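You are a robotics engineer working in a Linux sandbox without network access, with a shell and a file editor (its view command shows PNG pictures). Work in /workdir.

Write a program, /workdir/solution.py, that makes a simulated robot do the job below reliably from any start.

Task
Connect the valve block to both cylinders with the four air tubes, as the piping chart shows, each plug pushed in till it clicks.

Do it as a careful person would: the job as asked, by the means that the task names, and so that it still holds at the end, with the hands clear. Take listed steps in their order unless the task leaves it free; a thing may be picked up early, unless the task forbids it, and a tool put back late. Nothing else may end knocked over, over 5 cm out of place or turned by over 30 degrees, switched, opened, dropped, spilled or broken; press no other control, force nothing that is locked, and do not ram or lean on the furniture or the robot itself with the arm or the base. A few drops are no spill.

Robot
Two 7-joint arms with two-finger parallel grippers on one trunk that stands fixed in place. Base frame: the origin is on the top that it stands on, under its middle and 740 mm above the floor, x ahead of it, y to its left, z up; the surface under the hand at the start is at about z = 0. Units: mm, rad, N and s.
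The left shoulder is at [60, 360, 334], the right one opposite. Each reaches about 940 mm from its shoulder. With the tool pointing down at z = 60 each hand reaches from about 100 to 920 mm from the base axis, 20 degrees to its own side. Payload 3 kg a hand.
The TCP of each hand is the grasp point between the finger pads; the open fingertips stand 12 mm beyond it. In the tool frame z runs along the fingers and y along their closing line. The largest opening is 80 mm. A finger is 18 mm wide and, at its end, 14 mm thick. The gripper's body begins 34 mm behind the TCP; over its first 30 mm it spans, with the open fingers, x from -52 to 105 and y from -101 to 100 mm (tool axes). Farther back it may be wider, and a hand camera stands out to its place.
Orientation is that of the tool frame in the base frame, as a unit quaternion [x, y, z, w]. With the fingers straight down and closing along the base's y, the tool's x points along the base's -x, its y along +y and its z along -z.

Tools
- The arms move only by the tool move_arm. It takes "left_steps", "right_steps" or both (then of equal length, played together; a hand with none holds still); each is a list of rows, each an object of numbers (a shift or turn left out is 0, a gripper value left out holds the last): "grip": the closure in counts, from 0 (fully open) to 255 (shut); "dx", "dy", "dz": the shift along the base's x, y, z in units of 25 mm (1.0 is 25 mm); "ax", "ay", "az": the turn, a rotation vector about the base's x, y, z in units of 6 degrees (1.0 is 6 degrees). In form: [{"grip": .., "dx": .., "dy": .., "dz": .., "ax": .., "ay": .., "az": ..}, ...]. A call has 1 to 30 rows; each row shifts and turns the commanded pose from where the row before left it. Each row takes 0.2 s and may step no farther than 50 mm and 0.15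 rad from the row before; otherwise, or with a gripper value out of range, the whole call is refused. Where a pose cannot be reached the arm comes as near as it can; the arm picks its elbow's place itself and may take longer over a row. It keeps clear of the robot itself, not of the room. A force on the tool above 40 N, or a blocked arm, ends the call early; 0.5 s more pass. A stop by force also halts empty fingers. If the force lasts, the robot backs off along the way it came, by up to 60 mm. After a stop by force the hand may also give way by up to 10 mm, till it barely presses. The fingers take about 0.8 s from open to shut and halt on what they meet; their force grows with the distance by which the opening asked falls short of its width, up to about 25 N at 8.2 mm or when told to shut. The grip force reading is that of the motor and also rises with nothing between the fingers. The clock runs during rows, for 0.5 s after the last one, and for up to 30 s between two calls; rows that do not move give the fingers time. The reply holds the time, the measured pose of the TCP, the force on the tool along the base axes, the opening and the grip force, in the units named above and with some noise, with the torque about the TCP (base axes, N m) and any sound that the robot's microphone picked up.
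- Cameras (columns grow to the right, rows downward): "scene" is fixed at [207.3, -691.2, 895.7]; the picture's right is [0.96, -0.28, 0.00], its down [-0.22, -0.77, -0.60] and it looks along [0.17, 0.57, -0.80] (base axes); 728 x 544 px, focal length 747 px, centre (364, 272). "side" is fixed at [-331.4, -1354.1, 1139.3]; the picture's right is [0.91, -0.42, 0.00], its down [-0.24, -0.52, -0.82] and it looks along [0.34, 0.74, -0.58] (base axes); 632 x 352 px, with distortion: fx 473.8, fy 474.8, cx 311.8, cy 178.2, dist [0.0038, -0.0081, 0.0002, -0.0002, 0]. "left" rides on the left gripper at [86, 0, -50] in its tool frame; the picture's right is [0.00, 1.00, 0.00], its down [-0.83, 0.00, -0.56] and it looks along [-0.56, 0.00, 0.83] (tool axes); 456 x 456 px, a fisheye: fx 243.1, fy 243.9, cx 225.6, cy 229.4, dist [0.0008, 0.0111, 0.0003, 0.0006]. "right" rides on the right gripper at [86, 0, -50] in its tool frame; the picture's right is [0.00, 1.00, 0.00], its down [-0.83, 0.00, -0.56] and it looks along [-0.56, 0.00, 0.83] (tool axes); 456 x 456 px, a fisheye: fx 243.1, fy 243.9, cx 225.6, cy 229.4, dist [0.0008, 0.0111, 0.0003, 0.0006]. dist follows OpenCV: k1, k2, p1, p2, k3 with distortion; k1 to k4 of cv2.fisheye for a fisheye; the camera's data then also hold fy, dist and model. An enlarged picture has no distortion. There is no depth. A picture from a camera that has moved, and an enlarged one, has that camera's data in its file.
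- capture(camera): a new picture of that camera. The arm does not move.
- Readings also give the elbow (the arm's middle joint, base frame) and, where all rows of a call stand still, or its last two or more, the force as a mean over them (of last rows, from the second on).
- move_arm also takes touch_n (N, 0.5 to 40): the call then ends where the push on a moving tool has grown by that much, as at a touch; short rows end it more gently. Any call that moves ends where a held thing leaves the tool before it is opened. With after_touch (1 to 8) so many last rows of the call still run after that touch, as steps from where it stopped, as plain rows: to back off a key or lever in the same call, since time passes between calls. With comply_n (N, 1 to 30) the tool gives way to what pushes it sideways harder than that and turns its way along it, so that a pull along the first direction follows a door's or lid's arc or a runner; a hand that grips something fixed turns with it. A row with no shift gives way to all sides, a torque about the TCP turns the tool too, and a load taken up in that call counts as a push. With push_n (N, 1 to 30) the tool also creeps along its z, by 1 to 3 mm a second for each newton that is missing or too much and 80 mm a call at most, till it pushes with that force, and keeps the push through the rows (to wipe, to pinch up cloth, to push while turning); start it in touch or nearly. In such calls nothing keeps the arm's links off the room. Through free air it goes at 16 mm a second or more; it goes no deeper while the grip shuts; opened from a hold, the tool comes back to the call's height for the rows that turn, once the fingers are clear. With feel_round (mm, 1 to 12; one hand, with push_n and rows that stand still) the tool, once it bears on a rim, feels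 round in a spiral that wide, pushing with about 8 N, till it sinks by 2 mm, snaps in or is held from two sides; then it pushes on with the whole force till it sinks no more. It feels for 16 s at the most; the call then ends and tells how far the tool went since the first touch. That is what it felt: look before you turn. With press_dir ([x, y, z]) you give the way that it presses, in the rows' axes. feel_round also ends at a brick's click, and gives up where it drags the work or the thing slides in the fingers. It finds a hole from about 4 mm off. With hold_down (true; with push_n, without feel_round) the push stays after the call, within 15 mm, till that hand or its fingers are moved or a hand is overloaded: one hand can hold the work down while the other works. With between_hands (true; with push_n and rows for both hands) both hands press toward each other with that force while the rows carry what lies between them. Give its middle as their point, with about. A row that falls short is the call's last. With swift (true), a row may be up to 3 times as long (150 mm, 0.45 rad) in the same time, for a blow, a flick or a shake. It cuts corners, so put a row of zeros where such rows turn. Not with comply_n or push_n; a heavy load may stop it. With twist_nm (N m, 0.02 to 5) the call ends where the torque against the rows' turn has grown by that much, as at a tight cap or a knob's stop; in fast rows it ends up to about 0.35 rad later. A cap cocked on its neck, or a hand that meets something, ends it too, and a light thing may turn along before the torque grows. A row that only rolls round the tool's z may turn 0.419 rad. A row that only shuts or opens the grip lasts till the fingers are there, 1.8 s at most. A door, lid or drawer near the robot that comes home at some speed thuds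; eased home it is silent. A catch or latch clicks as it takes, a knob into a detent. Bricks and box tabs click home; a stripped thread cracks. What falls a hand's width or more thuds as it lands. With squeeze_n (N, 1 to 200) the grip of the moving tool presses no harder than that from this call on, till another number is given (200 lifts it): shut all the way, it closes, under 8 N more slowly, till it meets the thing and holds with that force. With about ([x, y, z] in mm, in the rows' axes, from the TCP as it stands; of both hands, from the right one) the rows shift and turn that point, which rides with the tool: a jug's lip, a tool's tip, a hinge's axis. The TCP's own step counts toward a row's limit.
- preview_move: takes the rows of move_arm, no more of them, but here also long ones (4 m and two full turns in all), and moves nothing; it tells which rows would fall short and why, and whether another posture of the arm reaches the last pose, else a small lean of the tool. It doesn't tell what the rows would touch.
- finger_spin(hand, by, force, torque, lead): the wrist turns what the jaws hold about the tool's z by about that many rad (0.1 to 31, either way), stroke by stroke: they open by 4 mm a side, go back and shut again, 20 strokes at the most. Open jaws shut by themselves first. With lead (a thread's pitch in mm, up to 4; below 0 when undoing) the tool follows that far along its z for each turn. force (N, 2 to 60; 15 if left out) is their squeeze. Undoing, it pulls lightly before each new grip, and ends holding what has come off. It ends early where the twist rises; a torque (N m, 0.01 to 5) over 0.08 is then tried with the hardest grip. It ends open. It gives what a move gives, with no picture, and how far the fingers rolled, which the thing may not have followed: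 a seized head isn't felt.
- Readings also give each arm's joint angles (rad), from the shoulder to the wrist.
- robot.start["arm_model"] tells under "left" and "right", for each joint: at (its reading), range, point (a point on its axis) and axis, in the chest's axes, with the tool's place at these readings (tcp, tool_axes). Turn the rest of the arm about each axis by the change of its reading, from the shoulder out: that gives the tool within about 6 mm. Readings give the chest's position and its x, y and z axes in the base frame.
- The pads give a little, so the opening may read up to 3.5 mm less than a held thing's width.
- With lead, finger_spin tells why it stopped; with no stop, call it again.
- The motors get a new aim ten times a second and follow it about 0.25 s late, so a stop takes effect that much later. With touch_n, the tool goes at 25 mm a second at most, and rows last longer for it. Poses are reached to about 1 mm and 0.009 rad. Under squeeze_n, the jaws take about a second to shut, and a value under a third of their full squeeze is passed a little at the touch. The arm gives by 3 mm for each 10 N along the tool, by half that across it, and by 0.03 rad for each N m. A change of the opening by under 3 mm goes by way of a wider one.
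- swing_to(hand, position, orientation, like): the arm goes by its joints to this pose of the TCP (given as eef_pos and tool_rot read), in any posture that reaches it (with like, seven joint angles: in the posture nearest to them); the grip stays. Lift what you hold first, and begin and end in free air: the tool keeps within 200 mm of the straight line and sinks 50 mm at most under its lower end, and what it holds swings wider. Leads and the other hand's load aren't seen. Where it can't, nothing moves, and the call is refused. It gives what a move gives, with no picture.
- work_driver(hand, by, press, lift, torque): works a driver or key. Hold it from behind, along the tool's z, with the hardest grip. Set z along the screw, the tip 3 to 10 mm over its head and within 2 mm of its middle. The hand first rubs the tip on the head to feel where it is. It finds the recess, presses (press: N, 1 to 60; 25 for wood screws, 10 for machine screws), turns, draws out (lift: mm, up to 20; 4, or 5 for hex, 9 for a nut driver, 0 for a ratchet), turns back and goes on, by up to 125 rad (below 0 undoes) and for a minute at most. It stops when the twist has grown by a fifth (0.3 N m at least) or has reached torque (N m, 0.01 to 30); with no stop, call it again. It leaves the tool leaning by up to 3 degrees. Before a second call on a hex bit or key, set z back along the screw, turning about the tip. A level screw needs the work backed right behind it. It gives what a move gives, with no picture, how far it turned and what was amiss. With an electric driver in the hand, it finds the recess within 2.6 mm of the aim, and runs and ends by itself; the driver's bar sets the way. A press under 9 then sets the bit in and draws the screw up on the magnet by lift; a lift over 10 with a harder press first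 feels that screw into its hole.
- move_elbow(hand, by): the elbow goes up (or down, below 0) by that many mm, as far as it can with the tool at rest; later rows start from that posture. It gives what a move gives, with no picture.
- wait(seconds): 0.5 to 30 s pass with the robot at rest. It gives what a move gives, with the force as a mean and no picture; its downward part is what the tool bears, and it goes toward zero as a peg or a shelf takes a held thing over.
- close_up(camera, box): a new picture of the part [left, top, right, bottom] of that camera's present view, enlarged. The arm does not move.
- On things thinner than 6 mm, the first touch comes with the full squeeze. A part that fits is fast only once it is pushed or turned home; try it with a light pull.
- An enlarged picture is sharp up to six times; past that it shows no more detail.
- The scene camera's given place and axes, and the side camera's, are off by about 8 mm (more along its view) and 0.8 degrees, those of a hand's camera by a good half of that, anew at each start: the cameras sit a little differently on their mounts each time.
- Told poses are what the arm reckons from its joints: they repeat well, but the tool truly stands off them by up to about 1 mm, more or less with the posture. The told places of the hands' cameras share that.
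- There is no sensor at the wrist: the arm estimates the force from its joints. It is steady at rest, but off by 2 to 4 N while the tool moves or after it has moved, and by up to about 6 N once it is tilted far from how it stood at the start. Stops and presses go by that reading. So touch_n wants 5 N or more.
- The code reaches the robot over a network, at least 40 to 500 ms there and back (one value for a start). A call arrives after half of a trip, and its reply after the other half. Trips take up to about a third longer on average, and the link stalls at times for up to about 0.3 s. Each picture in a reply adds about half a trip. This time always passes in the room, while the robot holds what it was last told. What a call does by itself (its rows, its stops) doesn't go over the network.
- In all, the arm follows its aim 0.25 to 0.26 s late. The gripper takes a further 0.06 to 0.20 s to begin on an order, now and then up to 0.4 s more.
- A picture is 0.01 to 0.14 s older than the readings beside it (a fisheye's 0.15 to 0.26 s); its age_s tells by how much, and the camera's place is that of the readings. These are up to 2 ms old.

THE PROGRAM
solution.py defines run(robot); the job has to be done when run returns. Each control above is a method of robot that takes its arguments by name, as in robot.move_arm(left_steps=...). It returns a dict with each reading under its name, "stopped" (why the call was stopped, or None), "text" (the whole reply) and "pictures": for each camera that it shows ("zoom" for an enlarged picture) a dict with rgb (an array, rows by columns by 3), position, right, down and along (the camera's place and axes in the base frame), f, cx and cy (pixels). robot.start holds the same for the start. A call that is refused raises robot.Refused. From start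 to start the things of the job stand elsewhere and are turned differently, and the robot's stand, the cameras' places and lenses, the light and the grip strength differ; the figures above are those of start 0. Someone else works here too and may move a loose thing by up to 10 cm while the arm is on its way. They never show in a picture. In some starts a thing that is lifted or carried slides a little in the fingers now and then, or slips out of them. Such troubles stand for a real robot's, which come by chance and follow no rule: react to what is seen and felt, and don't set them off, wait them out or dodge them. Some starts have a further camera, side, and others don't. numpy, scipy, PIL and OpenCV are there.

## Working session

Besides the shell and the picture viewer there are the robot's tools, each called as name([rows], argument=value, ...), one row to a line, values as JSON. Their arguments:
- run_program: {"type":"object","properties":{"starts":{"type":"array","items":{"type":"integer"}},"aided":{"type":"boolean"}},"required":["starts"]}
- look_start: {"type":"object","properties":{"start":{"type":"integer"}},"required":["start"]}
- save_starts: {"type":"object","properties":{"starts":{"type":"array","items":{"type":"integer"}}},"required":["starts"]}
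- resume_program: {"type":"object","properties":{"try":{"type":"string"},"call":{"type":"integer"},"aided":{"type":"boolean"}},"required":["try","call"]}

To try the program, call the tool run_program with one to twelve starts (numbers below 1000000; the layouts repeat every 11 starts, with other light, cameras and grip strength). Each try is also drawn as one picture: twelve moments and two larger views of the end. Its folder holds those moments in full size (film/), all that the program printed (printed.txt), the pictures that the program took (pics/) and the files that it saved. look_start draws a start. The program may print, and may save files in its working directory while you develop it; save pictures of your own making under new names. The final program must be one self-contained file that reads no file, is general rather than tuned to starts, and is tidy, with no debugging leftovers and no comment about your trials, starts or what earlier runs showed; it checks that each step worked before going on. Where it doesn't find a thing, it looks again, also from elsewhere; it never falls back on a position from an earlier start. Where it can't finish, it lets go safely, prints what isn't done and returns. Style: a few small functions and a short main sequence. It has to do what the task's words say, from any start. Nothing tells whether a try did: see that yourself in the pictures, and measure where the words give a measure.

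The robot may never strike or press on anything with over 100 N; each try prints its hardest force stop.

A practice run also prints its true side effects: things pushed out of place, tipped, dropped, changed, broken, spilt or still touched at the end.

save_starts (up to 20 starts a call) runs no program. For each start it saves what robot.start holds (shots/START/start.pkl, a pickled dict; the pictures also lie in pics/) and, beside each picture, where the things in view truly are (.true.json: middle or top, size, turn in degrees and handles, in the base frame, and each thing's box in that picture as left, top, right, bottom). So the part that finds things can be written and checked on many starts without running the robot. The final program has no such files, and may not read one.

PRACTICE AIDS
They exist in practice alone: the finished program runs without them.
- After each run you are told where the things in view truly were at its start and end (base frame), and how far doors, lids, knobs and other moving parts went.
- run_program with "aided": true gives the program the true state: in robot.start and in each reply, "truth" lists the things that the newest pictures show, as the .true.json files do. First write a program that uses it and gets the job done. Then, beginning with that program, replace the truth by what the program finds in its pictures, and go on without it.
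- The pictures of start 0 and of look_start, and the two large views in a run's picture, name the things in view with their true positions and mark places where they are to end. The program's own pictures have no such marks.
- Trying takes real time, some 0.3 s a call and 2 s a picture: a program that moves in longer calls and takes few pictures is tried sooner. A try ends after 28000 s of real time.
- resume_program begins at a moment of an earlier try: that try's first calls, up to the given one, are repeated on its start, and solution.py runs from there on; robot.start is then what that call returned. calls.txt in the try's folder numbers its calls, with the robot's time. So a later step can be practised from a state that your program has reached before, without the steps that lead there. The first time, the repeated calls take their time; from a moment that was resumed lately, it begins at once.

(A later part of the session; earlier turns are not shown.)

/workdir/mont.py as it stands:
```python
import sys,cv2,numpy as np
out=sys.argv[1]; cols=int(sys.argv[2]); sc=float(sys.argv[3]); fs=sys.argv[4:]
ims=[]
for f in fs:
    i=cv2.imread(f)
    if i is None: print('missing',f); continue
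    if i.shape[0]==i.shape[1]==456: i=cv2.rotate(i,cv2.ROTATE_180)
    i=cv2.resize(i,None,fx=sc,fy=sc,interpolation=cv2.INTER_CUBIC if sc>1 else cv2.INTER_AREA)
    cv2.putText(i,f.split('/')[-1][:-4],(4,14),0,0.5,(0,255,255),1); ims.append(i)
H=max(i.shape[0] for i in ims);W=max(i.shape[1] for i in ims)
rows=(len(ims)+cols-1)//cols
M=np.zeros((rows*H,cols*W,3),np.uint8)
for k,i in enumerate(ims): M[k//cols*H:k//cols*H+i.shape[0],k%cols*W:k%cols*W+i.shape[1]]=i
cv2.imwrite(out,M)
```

run_program(starts=[7,4,10], aided=true)

```text
start 7: the program ran to its end; ended at 1463 s after 826 calls; force stops 9, the hardest at 57 N; side effects: none; picture: runs/015_start7/film.png
truly, at the start (base frame, mm): blue air tube middle [83.0, 38.0, 4.0]; blue tube plug middle [133.0, 239.0, 7.0], turned -102.0 degrees; blue tube plug middle [24.0, -161.0, 7.0], turned -84.0 degrees; black air tube middle [207.0, 64.0, 4.0]; black tube plug middle [205.0, 271.0, 7.0], turned -108.0 degrees; black tube plug middle [232.0, -141.0, 7.0], turned -49.0 degrees; blue air tube middle [153.0, -47.0, 4.0]; blue tube plug middle [151.0, 160.0, 7.0], turned -78.0 degrees; blue tube plug middle [150.0, -254.0, 7.0], turned -71.0 degrees; black air tube middle [306.0, 65.0, 4.0]; black tube plug middle [318.0, 272.0, 7.0], turned -98.0 degrees; black tube plug middle [290.0, -141.0, 7.0], turned -90.0 degrees; piping chart middle [535.0, 15.0, 133.0], turned -88.0 degrees; leaflet middle [529.0, -445.0, 133.0], turned -90.0 degrees; fuse carton middle [500.0, 310.0, 23.0], turned -85.0 degrees; shim carton middle [595.0, 315.0, 23.0], turned -93.0 degrees
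truly, at the end (base frame, mm): blue air tube middle [207.0, -1.0, 25.0]; blue tube plug middle [316.0, -60.0, 45.0], turned -90.0 degrees; blue tube plug middle [317.0, 60.0, 13.0], turned -90.0 degrees; black air tube middle [167.0, 45.0, 8.0]; black tube plug middle [215.0, 246.0, 7.0], turned 164.0 degrees; black tube plug middle [137.0, -159.0, 7.0], turned 5.0 degrees; blue air tube middle [178.0, -49.0, 16.0]; blue tube plug middle [130.0, 142.0, 7.0], turned -165.0 degrees; blue tube plug middle [317.0, -164.0, 45.0], turned 40.0 degrees; black air tube middle [306.0, 65.0, 4.0]; black tube plug middle [318.0, 272.0, 7.0], turned -93.0 degrees; black tube plug middle [290.0, -141.0, 7.0], turned -80.0 degrees; piping chart middle [535.0, 15.0, 133.0], turned -88.0 degrees
plugged 3

start 4: the program ran to its end; ended at 1759 s after 914 calls; force stops 6, the hardest at 49 N; side effects: none; picture: runs/015_start4/film.png
truly, at the start (base frame, mm): blue air tube middle [235.0, -139.0, 4.0]; blue tube plug middle [280.0, 63.0, 7.0], turned -61.0 degrees; blue tube plug middle [171.0, -336.0, 7.0], turned -94.0 degrees; black air tube middle [99.0, -67.0, 4.0]; black tube plug middle [53.0, 135.0, 7.0], turned -75.0 degrees; black tube plug middle [138.0, -270.0, 7.0], turned -57.0 degrees; blue air tube middle [174.0, -19.0, 4.0]; blue tube plug middle [153.0, 187.0, 7.0], turned -86.0 degrees; blue tube plug middle [184.0, -225.0, 7.0], turned -81.0 degrees; black air tube middle [221.0, -73.0, 9.0]; black tube plug middle [228.0, 134.0, 7.0], turned 172.0 degrees; black tube plug middle [247.0, -277.0, 7.0], turned 14.0 degrees; leaflet middle [529.0, -445.0, 133.0], turned -90.0 degrees; piping chart middle [526.0, 14.0, 133.0],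 turned -90.0 degrees; fuse carton middle [500.0, 310.0, 23.0], turned -85.0 degrees; shim carton middle [595.0, 315.0, 23.0], turned -93.0 degrees
truly, at the end (base frame, mm): blue air tube middle [235.0, -139.0, 4.0]; blue tube plug middle [280.0, 63.0, 7.0], turned -79.0 degrees; blue tube plug middle [171.0, -336.0, 7.0], turned -96.0 degrees; black air tube middle [144.0, -19.0, 29.0]; black tube plug middle [65.0, 150.0, 8.0], turned -176.0 degrees; black tube plug middle [313.0, -100.0, 45.0], turned 87.0 degrees; blue air tube middle [165.0, 42.0, 19.0]; blue tube plug middle [123.0, 225.0, 7.0], turned 170.0 degrees; blue tube plug middle [317.0, -60.0, 45.0], turned 66.0 degrees; black air tube middle [148.0, 59.0, 5.0]; black tube plug middle [159.0, 265.0, 7.0], turned 86.0 degrees; black tube plug middle [150.0, -148.0, 7.0], turned 91.0 degrees; piping chart middle [526.0, 14.0, 133.0], turned -90.0 degrees
plugged 3

start 10: the program ran to its end; ended at 1932 s after 906 calls; force stops 10, the hardest at 40 N; side effects: none; picture: runs/015_start10/film.png
truly, at the start (base frame, mm): blue air tube middle [65.0, -13.0, 4.0]; blue tube plug middle [45.0, 194.0, 7.0], turned -85.0 degrees; blue tube plug middle [76.0, -219.0, 7.0], turned -65.0 degrees; black air tube middle [241.0, -119.0, 4.0]; black tube plug middle [274.0, 85.0, 7.0], turned -76.0 degrees; black tube plug middle [190.0, -319.0, 7.0], turned -103.0 degrees; blue air tube middle [154.0, 28.0, 4.0]; blue tube plug middle [94.0, 226.0, 7.0], turned -69.0 degrees; blue tube plug middle [206.0, -172.0, 7.0], turned -69.0 degrees; black air tube middle [219.0, -11.0, 6.0]; black tube plug middle [169.0, 188.0, 7.0], turned -97.0 degrees; black tube plug middle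 [302.0, -200.0, 7.0], turned 122.0 degrees; leaflet middle [529.0, -445.0, 133.0], turned -90.0 degrees; piping chart middle [537.0, 20.0, 133.0], turned -91.0 degrees; filter bowl middle [200.0, -450.0, 111.0], turned -90.0 degrees; baffle nut middle [200.0, -450.0, 106.0], turned -90.0 degrees
truly, at the end (base frame, mm): blue air tube middle [180.0, -40.0, 21.0]; blue tube plug middle [73.0, 134.0, 8.0], turned 123.0 degrees; blue tube plug middle [317.0, -164.0, 45.0], turned -34.0 degrees; black air tube middle [228.0, 31.0, 4.0]; black tube plug middle [297.0, 226.0, 7.0], turned -91.0 degrees; black tube plug middle [144.0, -157.0, 7.0], turned 33.0 degrees; blue air tube middle [211.0, 13.0, 28.0]; blue tube plug middle [317.0, 84.0, 45.0], turned -132.0 degrees; blue tube plug middle [317.0, -60.0, 45.0], turned -55.0 degrees; black air tube middle [231.0, 22.0, 35.0]; black tube plug middle [317.0, 156.0, 45.0], turned 137.0 degrees; black tube plug middle [317.0, -100.0, 45.0], turned 89.0 degrees; piping chart middle [537.0, 20.0, 133.0], turned -91.0 degrees; scrap tray middle [260.0, -585.0, 13.0], turned -90.0 degrees
plugged 5
```

```bash
cd /workdir; cut -c1-230 runs/015_start7/log.txt | head -90
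```

```text
  21.1 block 1 [325.2 -40.2  45.3   0.1]
  43.9 block -1 [325.4 -39.5  45.   -0.1]
  45.6 #1 right cpu 8 blu0 (152,139,89;1.0) (150,-232,-89;0.8) | blu1 (128,219,76;1.0) (30,-137,-106;0.9) | bla2 (293,-117,-91;0.9) (317,252,83;1.0) | bla3 (205,251,83;0.9) (227,-117,-74;0.9)
  45.6    SHIFT blu1 2 right [124.5 205.7  15.7  76.2  20. ] -> [111.4 158.7  18.7  74.8  20. ]
  58.7      aim [-1.9  0.5  0.   0.   0. ]
  65.9      take True op 4.8 z 15.6
  71.0        heard None stop stopped in row 12 (right hand): the arm was blocked (arm near the robot's body); the commanded pose is now the [112.7 159.   33.   74.9  20.1] {'touch_n': 8}
  78.1 #2 right cpu 18 blu0 (150,-231,-89;0.8) (152,139,90;1.0) | blu1 (16,-181,-106;0.8) (118,175,75;1.0) | bla2 (293,-116,-91;0.9) (317,253,82;1.0) | bla3 (227,-116,-74;0.9) (205,251,83;0.9)
  98.0    SHIFT bla3 4 left [220.7 -86.   15.7 -77.5  20. ] -> [ 130.7 -161.3   18.7 -100.2   20. ]
 103.0      aim [-2.4 -0.7  0.   0.   0. ]
 108.3        heard None stop stopped in row 15 (left hand): the force on the tool passed its limit at 40 N (the readings are from after the [218.4 -87.1  14.9 -77.6  19.9] {'touch_n': 7}
 110.1      take True op 4.8 z 15.9
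 124.1 #3 left cpu 29 blu0 (151,138,89;1.0) (151,-233,-91;0.8) | blu1 (16,-183,-106;0.8) (117,174,75;1.0) | bla2 (291,-117,-88;0.8) (316,252,82;1.0) | bla3 (190,168,79;0.7) (127,-194,-99;1.0)
 144.0    SHIFT bla3 2 right [187.6 154.   15.7  79.3  20. ] -> [185.4 151.6  18.7  80.6  20. ]
 149.1      aim [-0.  0.  0.  0.  0.]
 156.3      take True op 5.0 z 15.6
 168.9 #4 right cpu 38 blu0 (152,139,89;1.0) (151,-232,-91;0.8) | blu1 (16,-181,-106;0.8) (118,175,75;1.0) | bla2 (317,253,82;1.0) (293,-117,-90;0.9) | bla3 (126,-195,-99;1.0) (190,168,80;0.7)
 168.9    SHIFT bla3 44 right [186.4 154.2  13.3  80.5   0. ] -> [190.1 112.8  16.3  78.3   0. ]
 180.9      aim [ 1.  -0.2  0.   0.   0. ]
 188.2      take True op 4.6 z 13.3
 200.8 #5 right cpu 45 blu0 (152,139,89;1.0) (151,-227,-91;0.8) | blu1 (117,175,75;1.0) (16,-178,-106;0.8) | bla2 (317,253,82;1.0) (292,-113,-91;0.9) | bla3 (193,125,77;0.8) (116,-233,-101;0.9)
 216.7    SHIFT bla3 44 left [ 118.6 -218.9   15.7  -98.2   20. ] -> [ 128.2 -205.3   18.7 -101.2   20. ]
 222.4      aim [ 2.  -0.4  0.   0.   0. ]
 227.5        heard None stop stopped in row 15 (left hand): the force on the tool passed its limit at 40 N (the readings are from after the [ 119.4 -219.8   14.7  -98.1   19.9] {'touch_n': 7}
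 229.3      take True op 5.0 z 15.7
 242.6 #6 left cpu 52 blu0 (117,174,75;1.0) (16,-183,-106;0.8) | blu1 (154,-234,-90;0.8) (151,137,89;1.0) | bla2 (316,252,82;0.9) (292,-117,-90;0.8) | bla3 (126,-223,-100;0.9) (193,137,79;0.7)
 258.6    SHIFT bla3 46 right [196.2 150.2  15.7  79.3  20. ] -> [194.9 161.6  18.7  78.2  20. ]
 263.1      aim [-2.1  1.6  0.   1.   0. ]
 270.2      take True op 14.5 z 15.5
 270.2      inhand g (array([10.4, -0.2, -8.5]), 90)
 282.3 #7 right cpu 59 blu0 (152,138,89;1.0) (154,-231,-90;0.8) | blu1 (118,175,75;1.0) (16,-181,-107;0.8) | bla2 (317,252,83;1.0) (293,-117,-91;0.9) | bla3 (128,-212,-100;0.8) (195,151,78;0.8)
 282.3    SHIFT blu0 0 right [152.6 151.6  15.7  89.3  20. ] -> [155.7 143.7  18.7  89.9  20. ]
 294.6      aim [-3.3  0.9  0.   0.7  0. ]
 299.6        heard None stop stopped in row 15 (right hand): the arm was blocked (arm near the robot's body); the commanded pose is now the [149.9 152.7  17.9  89.8  20.3] {'touch_n': 7}
 302.4      take True op 14.5 z 16.1
 302.4      inhand g (array([ 6.6,  0.4, -9.1]), 90)
 315.1 #8 right cpu 67 blu0 (117,175,75;1.0) (16,-181,-107;0.8) | blu1 (150,-240,-91;0.8) (157,130,88;1.0) | bla2 (317,253,82;1.0) (293,-116,-91;0.9) | bla3 (129,-213,-102;0.9) (195,146,80;0.8)
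 315.1    SHIFT blu0 0 right [121.  188.   15.7  75.8  20. ] -> [121.8 180.3  18.7  73.8  20. ]
 327.8      aim [-0.9  0.2  0.  -1.3  0. ]
 334.9      take True op 14.5 z 15.7
 334.9      inhand g (array([ 6.5, -0.2, -8.7]), 90)
 347.1 #9 right cpu 74 blu0 (118,167,76;1.0) (15,-187,-109;0.8) | blu1 (150,-239,-90;0.8) (157,130,89;1.0) | bla2 (129,-213,-103;0.9) (195,147,80;0.8) | bla3 (293,-116,-91;0.9) (317,252,82;1.0)
 347.1    SHIFT bla2 46 right [198.  160.5  15.7  80.3  20. ] -> [218.9 143.8  18.7  75.7  20. ]
 359.7      aim [-2.4 -0.3  0.   1.4  0. ]
 366.8      take True op 14.5 z 15.6
 366.8      inhand g (array([10.9,  0. , -8.6]), 90)
 379.5 #10 right cpu 81 blu0 (118,167,75;1.0) (15,-187,-109;0.8) | blu1 (150,-238,-90;0.8) (157,130,89;1.0) | bla2 (317,253,82;1.0) (293,-117,-91;0.9) | bla3 (127,-223,-103;0.9) (220,134,72;0.8)
 379.5    SHIFT bla3 44 right [217.8 119.7  15.7  77.7  20. ] -> [198.8 135.4  18.7  78.7  20. ]
 391.7      aim [-2.9  0.8  0.   0.   0. ]
 396.9        heard None stop stopped in row 15 (right hand): the force on the tool passed its limit at 40 N (the readings are from after th [215.  121.2  14.6  77.8  20.3] {'touch_n': 7}
 398.8      take True op 4.8 z 15.5
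 411.6 #11 right cpu 89 blu0 (14,-187,-108;0.9) (118,167,75;1.0) | blu1 (149,-240,-90;0.8) (157,130,89;1.0) | bla2 (317,253,83;1.0) (292,-117,-91;0.9) | bla3 (128,-212,-101;0.9) (203,146,77;0.7)
 411.6    SHIFT bla3 44 right [199.  131.9  13.3  78.8   0. ] -> [188.3  98.9  16.3  79.1   0. ]
 424.6      aim [ 1.  -0.2  0.   0.   0. ]
 431.8      take True op 4.8 z 13.5
 444.4 #12 right cpu 96 blu0 (118,167,76;1.0) (15,-188,-109;0.8) | blu1 (150,-241,-90;0.8) (157,130,88;1.0) | bla2 (118,-247,-100;0.9) (192,116,79;0.8) | bla3 (293,-116,-91;0.9) (317,253,82;1.0)
 444.4    SHIFT bla2 46 right [195.2 129.1  15.7  79.9  20. ] -> [200.9 116.4  18.7  78.9  20. ]
 456.5      aim [-2.7 -3.1  0.   0.2  0. ]
 463.6      take True op 14.5 z 15.5
 463.6      inhand g (array([11.6,  0.1, -8.5]), 90)
 475.8 #13 right cpu 105 blu0 (157,130,88;1.0) (150,-239,-90;0.8) | blu1 (118,167,76;1.0) (15,-188,-108;0.9) | bla2 (118,-253,-105;0.9) (201,106,78;0.8) | bla3 (293,-117,-90;0.9) (317,252,82;1.0)
 475.8    PLUG_IN blu1 0 right [121.9 180.3  15.7  76.   20. ] -> CLAMP OUT
 486.9      aim [-1.3  0.1  0.  -1.   0. ]
 494.1      take True op 14.5 z 15.8
 494.1      inhand g (array([ 6.5,  0.2, -8.8]), 90)
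 502.7      inhand p (array([ 7.6, -0.5, -8.5]), 90)
 507.1        heard snap stop None [309.7  84.6  53.7  -0.2  20. ] {'touch_n': 22}
 509.2      push_home CLAMP OUT True [-16.  124.   53.8]
 516.0 #14 right cpu 109 blu0 CLAMP OUT (28,-146,-121;0.9) | blu1 (150,-240,-91;0.8) (157,130,89;1.0) | bla2 (117,-253,-104;0.9) (201,107,77;0.8) | bla3 (293,-116,-90;0.8) (317,253,82;1.0)
 531.3    SHIFT blu1 2 left [ 151.2 -226.4   15.7  -91.1   20. ] -> [ 185.9 -162.5   18.7  -84.6   20. ]
 536.8      aim [-1.  0.  0.  0.  0.]
 542.0        heard None stop stopped in row 15 (left hand): the force on the tool passed its limit at 40 N (the readings are from after the [ 151.  -226.6   14.7  -90.8   20. ] {'touch_n': 7}
 544.0      take True op 4.8 z 15.5
 557.1 #15 left cpu 116 blu0 CLAMP OUT (29,-147,-120;0.9) | blu1 (189,-177,-85;0.9) (158,193,93;1.0) | bla2 (316,252,83;1.0) (292,-117,-90;0.8) | bla3 (196,105,69;0.8) (115,-254,-98;1.0)
 557.1    SHIFT bla3 40 left [ 122.1 -208.4   15.7  -99.7   20. ] -> [ 134.  -217.1   18.7 -101.    20. ]
 570.3      aim [-2.   0.2  0.   0.   0. ]
 577.3      take True op 4.8 z 15.6
 590.2 #16 left cpu 123 blu0 CLAMP OUT (29,-147,-120;0.9) | blu1 (188,-178,-84;0.9) (158,193,93;1.0) | bla2 (316,252,82;0.9) (292,-116,-89;0.8) | bla3 (122,-263,-107;0.9) (201,97,79;0.8)
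 590.2    SHIFT bla3 4 left [ 132.1 -234.2   15.7 -105.5   20. ] -> [ 160.2 -113.9   18.7 -101.4   20. ]
 602.3      aim [-1.   0.3  0.   0.   0. ]
 609.4      take True op 4.8 z 15.8
 624.5 #17 left cpu 130 blu0 (158,191,92;1.0) (192,-179,-87;0.9) | blu1 CLAMP OUT (29,-147,-120;0.9) | bla2 (293,-116,-90;0.8) (316,252,82;1.0) | bla3 (224,222,79;0.8) (159,-141,-103;0.8)
 624.5    SHIFT bla3 46 left [ 156.  -154.6   15.7 -103.8   20. ] -> [ 150.3 -146.9   18.7 -101.2   20. ]
 637.4      aim [-2.6 -3.2  0.  -0.9  0. ]
 642.6        heard None stop stopped in row 15 (left hand): the force on the tool passed its limit at 40 N (the readings are from after the [ 153.5 -157.7   14.8 -104.5   20. ] {'touch_n': 7}
 644.4      take True op 14.7 z 15.7
 644.4      inhand g (array([ 5.5, -0. , -7.7]), 84)
 657.4 #18 left cpu 137 blu0 CLAMP OUT (29,-147,-120;0.9) | blu1 (192,-179,-86;0.9) (158,191,92;1.0) | bla2 (292,-116,-89;0.8) (316,252,82;1.0) | bla3 (155,-130,-102;0.7) (225,233,78;0.8)
 657.4    SHIFT blu0 24 left [ 137.9   -0.1   19.7 -139.1   20. ] -> [ 126.2   -0.7   22.7 -125.1   20. ]
 670.7      aim [-0. -0.  0.  0.  0.]
```

```bash
cd /workdir; for s in 7 4 10; do echo == $s; awk '/PLUG_IN|SWEEP/{p=1} /#[0-9]/{if(p)print; p=0} p' runs/015_start$s/log.txt | grep -v "  aim \[" | sed 's/stopped in row//; s/the force on the tool//; s/(the readings.*\] *{/{/' | cut -c1-200 | head -42; done
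```

```text
== 7
 475.8    PLUG_IN blu1 0 right [121.9 180.3  15.7  76.   20. ] -> CLAMP OUT
 494.1      take True op 14.5 z 15.8
 494.1      inhand g (array([ 6.5,  0.2, -8.8]), 90)
 502.7      inhand p (array([ 7.6, -0.5, -8.5]), 90)
 507.1        heard snap stop None [309.7  84.6  53.7  -0.2  20. ] {'touch_n': 22}
 509.2      push_home CLAMP OUT True [-16.  124.   53.8]
 516.0 #14 right cpu 109 blu0 CLAMP OUT (28,-146,-121;0.9) | blu1 (150,-240,-91;0.8) (157,130,89;1.0) | bla2 (117,-253,-104;0.9) (201,107,77;0.8) | bla3 (293,-116,-90;0.8) (317,253,82;1.0)
 813.2    PLUG_IN blu0 46 left [ 120.3 -196.2   15.7  -82.5   20. ] -> 2A
 825.5      take True op 12.8 z 16.0
 825.5      inhand g (array([ 5.7,  0. , -8. ]), 90)
 834.3      inhand p (array([ 5.4, -0.5, -7.5]), 92)
 842.3        heard snap stop None [310.1 -59.6  52.3  -0.   19.9] {'touch_n': 16}
 842.3      push_home 2A True [-15.1 -19.4  52. ]
 850.6 #23 left cpu 173 blu0 2A CLAMP OUT | blu1 (184,-180,-87;0.9) (151,188,95;1.0) | bla2 (292,-117,-88;0.7) (316,251,83;0.9) | bla3 (224,232,76;0.8) (160,-131,-101;0.7)
1298.4    PLUG_IN blu1 0 left [ 196.7 -171.3   15.7  -78.7   20. ] -> STOPPER OUT
1315.4      take True op 14.5 z 15.7
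1315.4      inhand g (array([ 9.5,  0.2, -8.7]), 90)
1323.7      inhand p (array([ 8.8, -0.5, -8.8]), 90)
1328.2        heard snap stop None [ 308.  -163.6   53.6    0.    20. ] {'touch_n': 22}
1330.0      push_home STOPPER OUT True [ -17.2 -123.4   53.3]
1337.5 #36 left cpu 288 blu0 2A CLAMP OUT | blu1 STOPPER OUT (147,132,84;1.0) | bla2 (209,221,77;0.8) (137,-136,-86;1.0) | bla3 (292,-116,-87;0.7) (316,252,83;1.0)
1350.8    PLUG_IN blu1 46 right [149.  145.4  15.7  85.   20. ] -> 1A
1359.2        heard None stop  4 (right hand): the arm was blocked (arm near the robot's body); the commanded pose is now the  [148.  145.   62.4  85.1  19.9] {'touch_n': 7}
1360.5        heard None stop  4 (right hand): the arm was blocked (arm near the robot's body); the commanded pose is now the  [148.  145.4  58.2  85.1  19.9] {'touch_n': 8}
1360.5      lower failed [148.  145.4  58.2  85.1  19.9] [147.3 144.8  15.7  85.2  20. ]
1360.5      take False op 21.6 z 58.2
1366.6 #37 right cpu 293 blu0 2A CLAMP OUT | blu1 STOPPER OUT (148,132,85;1.0) | bla2 (137,-136,-86;0.9) (211,226,77;0.8) | bla3 (293,-117,-89;0.8) (317,252,83;1.0)
1366.6    PLUG_IN blu1 46 right [149.8 145.6  15.7  85.3  20. ] -> 1A
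1380.6        heard None stop  6 (right hand): the arm was blocked (arm near the robot's body); the commanded pose is now the  [147.  146.   54.1  85.   20.1] {'touch_n': 7}
1381.5        heard None stop  2 (right hand): the arm was blocked (arm near the robot's body); the commanded pose is now the  [147.5 145.9  53.7  85.   20.1] {'touch_n': 8}
1381.5      lower failed [147.5 145.9  53.7  85.   20.1] [147.1 145.9  15.7  85.1  20. ]
1381.5      take False op 21.6 z 53.7
1387.6 #38 right cpu 299 blu0 2A CLAMP OUT | blu1 STOPPER OUT (148,132,85;1.0) | bla2 (136,-135,-86;0.9) (211,227,77;0.8) | bla3 (293,-116,-89;0.8) (318,253,83;1.0)
1421.3    PLUG_IN blu1 46 right [131.4 133.6  15.7  88.8  20. ] -> 1A
1435.9        heard None stop  9 (right hand): the arm was blocked (arm near the robot's body); the commanded pose is now the  [129.2 134.4  41.3  88.3  19.9] {'touch_n': 7}
1437.4        heard None stop  5 (right hand): the arm was blocked (arm near the robot's body); the commanded pose is now the  [129.1 134.4  35.9  88.3  19.9] {'touch_n': 8}
1437.4      lower failed [129.1 134.4  35.9  88.3  19.9] [128.3 134.4  15.7  88.   20. ]
1437.4      take False op 21.8 z 35.9
1444.1 #40 right cpu 313 blu0 2A CLAMP OUT | blu1 STOPPER OUT (130,120,88;1.0) | bla2 (293,-116,-89;0.8) (317,252,83;1.0) | bla3 (210,227,74;0.8) (136,-136,-86;0.8)
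1444.1    PLUG_IN blu1 46 right [131.2 133.6  15.7  88.3  20. ] -> 1A
1457.4        heard None stop  3 (right hand): the arm was blocked (arm near the robot's body); the commanded pose is now the  [130.1 134.2  99.6  88.7  20.1] {}
1457.4      lower failed [130.1 134.2  99.6  88.7  20.1] [128.3 134.3  15.7  88.4  20. ]
== 4
  45.0    PLUG_IN blu1 0 right [154.3 178.2  15.7  92.9  20. ] -> CLAMP OUT
  63.6      take True op 14.6 z 15.6
  63.6      inhand g (array([ 7. , -1.4, -8.6]), 90)
  72.7      inhand p (array([ 8.1,  0.8, -8.2]), 91)
  77.2        heard snap stop None [308.9  83.9  53.5   0.1  19.5] {'touch_n': 22}
  79.4      push_home CLAMP OUT True [-14.9 123.6  53.1]
  88.7 #2 right cpu 13 blu0 CLAMP OUT (165,-202,-73;1.0) | blu1 (177,-316,-106;0.9) (276,40,78;1.0) | bla2 (134,-248,-78;0.9) (59,111,103;0.5) | bla3 (243,-255,-75;0.8) (227,110,84;0.6)
 102.6    PLUG_IN blu0 46 left [ 168.9 -215.4   15.7  -73.2   20. ] -> 2A
 115.2      take True op 14.6 z 15.2
 115.2      inhand g (array([ 8. , -0.3, -8.2]), 90)
 123.5      inhand p (array([ 7.8, -0.5, -7.8]), 90)
 127.9        heard snap stop None [309.6 -59.3  53.4  -0.2  19.7] {'touch_n': 22}
 130.1      push_home 2A True [-15.7 -20.5  53.7]
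 137.2 #3 left cpu 19 blu0 CLAMP OUT 2A | blu1 (178,-315,-105;0.9) (278,40,78;1.0) | bla2 (135,-247,-78;0.9) (61,112,103;0.6) | bla3 (245,-255,-75;0.8) (225,109,75;0.6)
 247.2    PLUG_IN bla2 46 left [ 175.  -132.2   15.7  -66.7   20. ] -> 2B
 259.4      take True op 14.6 z 15.4
 259.4      inhand g (array([11.3, -0.5, -8.4]), 90)
 267.4      inhand p (array([11. , -0.3, -8.4]), 90)
 271.9        heard snap stop None [306.3 -99.4  53.7   0.   19.5] {'touch_n': 22}
 273.7      push_home 2B True [-16.7 -60.6  53.6]
 276.4        heard None stop  2 (left hand):  passed its limit at 40 N {}
 279.6 #6 left cpu 38 blu0 2A (131,209,81;0.8) | blu1 CLAMP OUT (178,-314,-106;0.9) | bla2 2B (45,140,115;0.6) | bla3 (232,-214,-83;0.9) (150,147,104;0.6)
 985.8    PLUG_IN bla2 46 right [ 71.3 129.2  15.7  91.9  20. ] -> CLAMP IN
 996.2        heard None stop  18 (right hand): the arm was blocked (arm near the robot's body); the commanded pose is now the [108.7 129.1 153.   91.3  19.9] {}
 999.3        heard None stop  4 (right hand): the arm was blocked (arm near the robot's body); the commanded pose is now the  [ 82.9 129.3  94.2  91.3  19.6] {}
 999.3      lower failed [ 82.9 129.3  94.2  91.3  19.6] [ 71.5 129.7  15.7  90.9  20. ]
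 999.3      take False op 22.1 z 94.2
1006.9 #22 right cpu 153 blu0 CLAMP OUT (177,-316,-106;0.9) | blu1 2A (118,203,80;1.0) | bla2 2B (71,115,89;0.6) | bla3 (152,217,83;0.5) (147,-148,-91;0.9)
1154.1    PLUG_IN bla2 46 right [ 68.3 135.2  15.7  94.8  20. ] -> CLAMP IN
1165.4        heard None stop  18 (right hand): the arm was blocked (arm near the robot's body); the commanded pose is now the [ 99.9 135.1 147.7  94.4  19.9] {}
1168.1        heard None stop  4 (right hand): the arm was blocked (arm near the robot's body); the commanded pose is now the  [ 81.  134.1 101.5  95.1  19.6] {}
1168.1      lower failed [ 81.  134.1 101.5  95.1  19.6] [ 67.4 133.6  15.7  95.8  20. ]
1168.1      take False op 22.1 z 101.5
1175.9 #26 right cpu 183 blu0 CLAMP OUT (177,-316,-106;0.9) | blu1 2A (118,203,80;1.0) | bla2 2B (68,121,93;0.6) | bla3 (149,-139,-92;0.9) (155,224,88;0.5)
1175.9    PLUG_IN bla2 46 right [ 68.2 134.6  15.7  93.1  20. ] -> CLAMP IN
1185.9        heard None stop  18 (right hand): the arm was blocked (arm near the robot's body); the commanded pose is now the [101.5 133.7 150.3  93.2  19.9] {}
1188.4        heard None stop  4 (right hand): the arm was blocked (arm near the robot's body); the commanded pose is now the  [ 82.4 134.  105.2  94.8  19.5] {}
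1188.4      lower failed [ 82.4 134.  105.2  94.8  19.5] [ 67.4 134.   15.7  95.9  20. ]
1188.4      take False op 22.1 z 105.2
1196.2 #27 right cpu 188 blu0 CLAMP OUT (177,-316,-106;0.9) | blu1 2A (118,203,80;1.0) | bla2 2B (69,121,94;0.6) | bla3 (149,-139,-93;0.9) (155,224,87;0.5)
1196.2    PLUG_IN bla2 46 right [ 68.3 134.6  15.7  94.6  20. ] -> CLAMP IN
1207.1        heard None stop  17 (right hand): the arm was blocked (arm near the robot's body); the commanded pose is now the [117.6 135.2 157.2  94.6  19.8] {}
== 10
  57.9    PLUG_IN blu1 0 right [ 96.3 218.9  15.7 105.9  20. ] -> CLAMP OUT
  80.1        heard None stop  15 (right hand):  passed its limit at 40 N {'touch_n': 7}
  82.7      take True op 14.8 z 15.7
  82.7      inhand g (array([ 8.1,  0.5, -8.7]), 90)
  93.8      inhand p (array([ 8.4, -0.4, -9. ]), 90)
  99.1        heard snap stop None [307.7  84.1  54.2   0.5  19.6] {'touch_n': 22}
 101.3      push_home CLAMP OUT True [-15.5 124.1  53.3]
 104.5        heard None stop  2 (right hand):  passed its limit at 40 N {}
 108.7 #2 right cpu 14 blu0 CLAMP OUT (186,-199,-61;0.9) | blu1 (74,-197,-88;0.7) (46,169,93;0.7) | bla2 (273,63,80;0.9) (195,-300,-102;0.9) | bla3 (171,168,95;0.7) (293,-183,-56;0.8)
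 124.8    PLUG_IN blu1 0 left [  75.3 -210.1   15.7  -88.6   20. ] -> STOPPER OUT
 142.1      take True op 14.8 z 15.4
 142.1      inhand g (array([ 9.7,  0.2, -8.4]), 90)
 153.0      inhand p (array([10.5, -0.3, -8.9]), 90)
 158.2        heard snap stop None [ 307.3 -164.2   53.2   -0.1   19.8] {'touch_n': 22}
 160.4      push_home STOPPER OUT True [ -16.  -123.8   53.5]
 168.7 #3 left cpu 18 blu0 CLAMP OUT (187,-199,-61;0.9) | blu1 STOPPER OUT (60,89,110;0.8) | bla2 (273,61,80;0.9) (196,-300,-103;0.9) | bla3 (173,165,95;0.8) (279,-163,-56;0.5)
 183.9    PLUG_IN bla3 0 right [171.7 178.   15.7  95.9  20. ] -> CLAMP IN
 200.6      take True op 14.8 z 15.7
 200.6      inhand g (array([10.4, -0. , -8.7]), 90)
 210.8      inhand p (array([11.2,  0.4, -8.5]), 90)
 216.2        heard snap stop None [306.5 156.   53.8   0.4  19.5] {'touch_n': 22}
 218.3      push_home CLAMP IN True [-15.6 196.4  52.7]
 229.8 #4 right cpu 23 blu0 CLAMP OUT (186,-200,-66;0.8) | blu1 STOPPER OUT (60,88,109;0.7) | bla2 CLAMP IN (254,-131,-53;0.8) | bla3 (195,-300,-102;0.9) (273,62,79;0.8)
 280.6    PLUG_IN blu1 46 left [ 120.4 -199.5   15.7  -86.4   20. ] -> 2A
 300.4        heard None stop  15 (left hand):  passed its limit at 40 N {'touch_n': 7}
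 302.9      take True op 14.8 z 15.5
 302.9      inhand g (array([ 9.9,  0.3, -8.5]), 90)
 313.5      inhand p (array([ 9. , -0.5, -8.6]), 90)
 318.7        heard snap stop None [307.9 -60.   53.1   0.2  19.7] {'touch_n': 22}
 320.9      push_home 2A True [-15.8 -19.6  53.3]
 324.3        heard None stop  3 (left hand):  passed its limit at 40 N {}
 328.5 #6 left cpu 34 blu0 CLAMP OUT 2A | blu1 STOPPER OUT (66,99,133;0.7) | bla2 CLAMP IN (253,-131,-55;0.8) | bla3 (273,61,79;0.9) (196,-299,-103;1.0)
 502.7    PLUG_IN bla2 46 left [ 192.3 -145.2   15.7  -52.6   20. ] -> 2B
 523.8      take True op 14.8 z 15.5
 523.8      inhand g (array([ 7. ,  0.2, -7.5]), 84)
 533.0      inhand p (array([ 7.1, -0.5, -7.9]), 85)
 540.4      push_home 2B False [-19.8 -59.5  53.2]
 559.3 #11 left cpu 65 blu0 CLAMP OUT 2A | blu1 STOPPER OUT (80,113,121;0.8) | bla2 (160,-128,-130;0.9) - | bla3 CLAMP IN (185,-133,-51;0.8)
 559.3    PLUG_IN bla3 46 left [ 193.2 -144.1   15.7  -51.5   20. ] -> 2B
 580.7      take True op 14.8 z 15.6
 580.7      inhand g (array([ 6.4,  0.4, -7.6]), 84)
 589.9      inhand p (array([ 7. ,  0.3, -7.1]), 85)
```

```bash
cd /workdir; sed -n '/#3 /,/#7 /p' runs/015_start4/log.txt | cut -c1-220; r=runs/015_start4; python mont.py v/m.png 2 0.9 $r/m04.jpg $r/m05.jpg $r/m06.jpg $r/m07.jpg; sed -n 1,3p $r/calls.txt; grep -n -i "pop\|heard" $r/calls.txt | head
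```

```text
 137.2 #3 left cpu 19 blu0 CLAMP OUT 2A | blu1 (178,-315,-105;0.9) (278,40,78;1.0) | bla2 (135,-247,-78;0.9) (61,112,103;0.6) | bla3 (245,-255,-75;0.8) (225,109,75;0.6)
 154.3    SHIFT bla3 38 right [220.7  48.1  15.7  86.2  20. ] -> [164.8  85.1  18.7 103.4  20. ]
 159.3      aim [-2.4  0.5  0.   0.   0. ]
 166.7      take True op 5.3 z 15.6
 169.1        heard pop stop None [164.3  85.2  81.6 103.5  20. ] {}
 180.5 #4 right cpu 26 blu0 2A (128,208,81;0.9) | blu1 CLAMP OUT (177,-316,-106;0.9) | bla2 (133,-248,-77;0.9) (59,111,104;0.5) | bla3 (148,147,104;0.6) (230,-215,-83;0.9)
 196.3    SHIFT bla2 6 left [ 123.6 -202.7   15.7  -80.6   20. ] -> [149.7 -80.2  18.7 -64.1  20. ]
 201.2      aim [1.  0.2 0.  0.  0. ]
 208.5      take True op 5.0 z 15.2
 223.9 #5 left cpu 34 blu0 CLAMP OUT (178,-315,-106;0.9) | blu1 2A (130,209,80;0.9) | bla2 (31,217,109;0.7) (169,-120,-66;0.9) | bla3 (150,148,104;0.7) (232,-214,-82;0.9)
 223.9      unreachable left 8 [ 175.  -132.2   15.7  -66.7   20. ] [ 311.6 -235.    53.1   -0.    20. ]
 238.2      unreachable right 8 [ 175.  -132.2   15.7  -66.7   20. ] [ 310.8 -235.7   53.7    0.1   20. ]
 247.2    PLUG_IN bla2 46 left [ 175.  -132.2   15.7  -66.7   20. ] -> 2B
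 251.7      aim [-0.6 -1.   0.   1.1  0. ]
 259.4      take True op 14.6 z 15.4
 259.4      inhand g (array([11.3, -0.5, -8.4]), 90)
 267.4      inhand p (array([11. , -0.3, -8.4]), 90)
 271.9        heard snap stop None [306.3 -99.4  53.7   0.   19.5] {'touch_n': 22}
 273.7      push_home 2B True [-16.7 -60.6  53.6]
 276.4        heard None stop stopped in row 2 (left hand): the force on the tool passed its limit at 40 N (the readings are from after the  [312.4 -99.7  69.2  -0.1  19.6] {}
 279.6 #6 left cpu 38 blu0 2A (131,209,81;0.8) | blu1 CLAMP OUT (178,-314,-106;0.9) | bla2 2B (45,140,115;0.6) | bla3 (232,-214,-83;0.9) (150,147,104;0.6)
 279.6    SHIFT bla3 12 left [ 213.2 -120.6   13.3  -76.1    0. ] -> [171.9 -72.7  16.3 -84.9   0. ]
 291.0      aim [-1.5 -0.3  0.   0.   0. ]
 298.6      take True op 5.0 z 15.3
 312.7 #7 left cpu 45 blu0 CLAMP OUT (178,-315,-106;0.9) | blu1 2A (127,223,86;0.9) | bla2 (182,-164,-86;1.0) (144,203,95;0.6) | bla3 2B (41,137,115;0.6)
1 1.2 s move_arm
2 2.5 s move_arm
3 4.9 s swing_to
```

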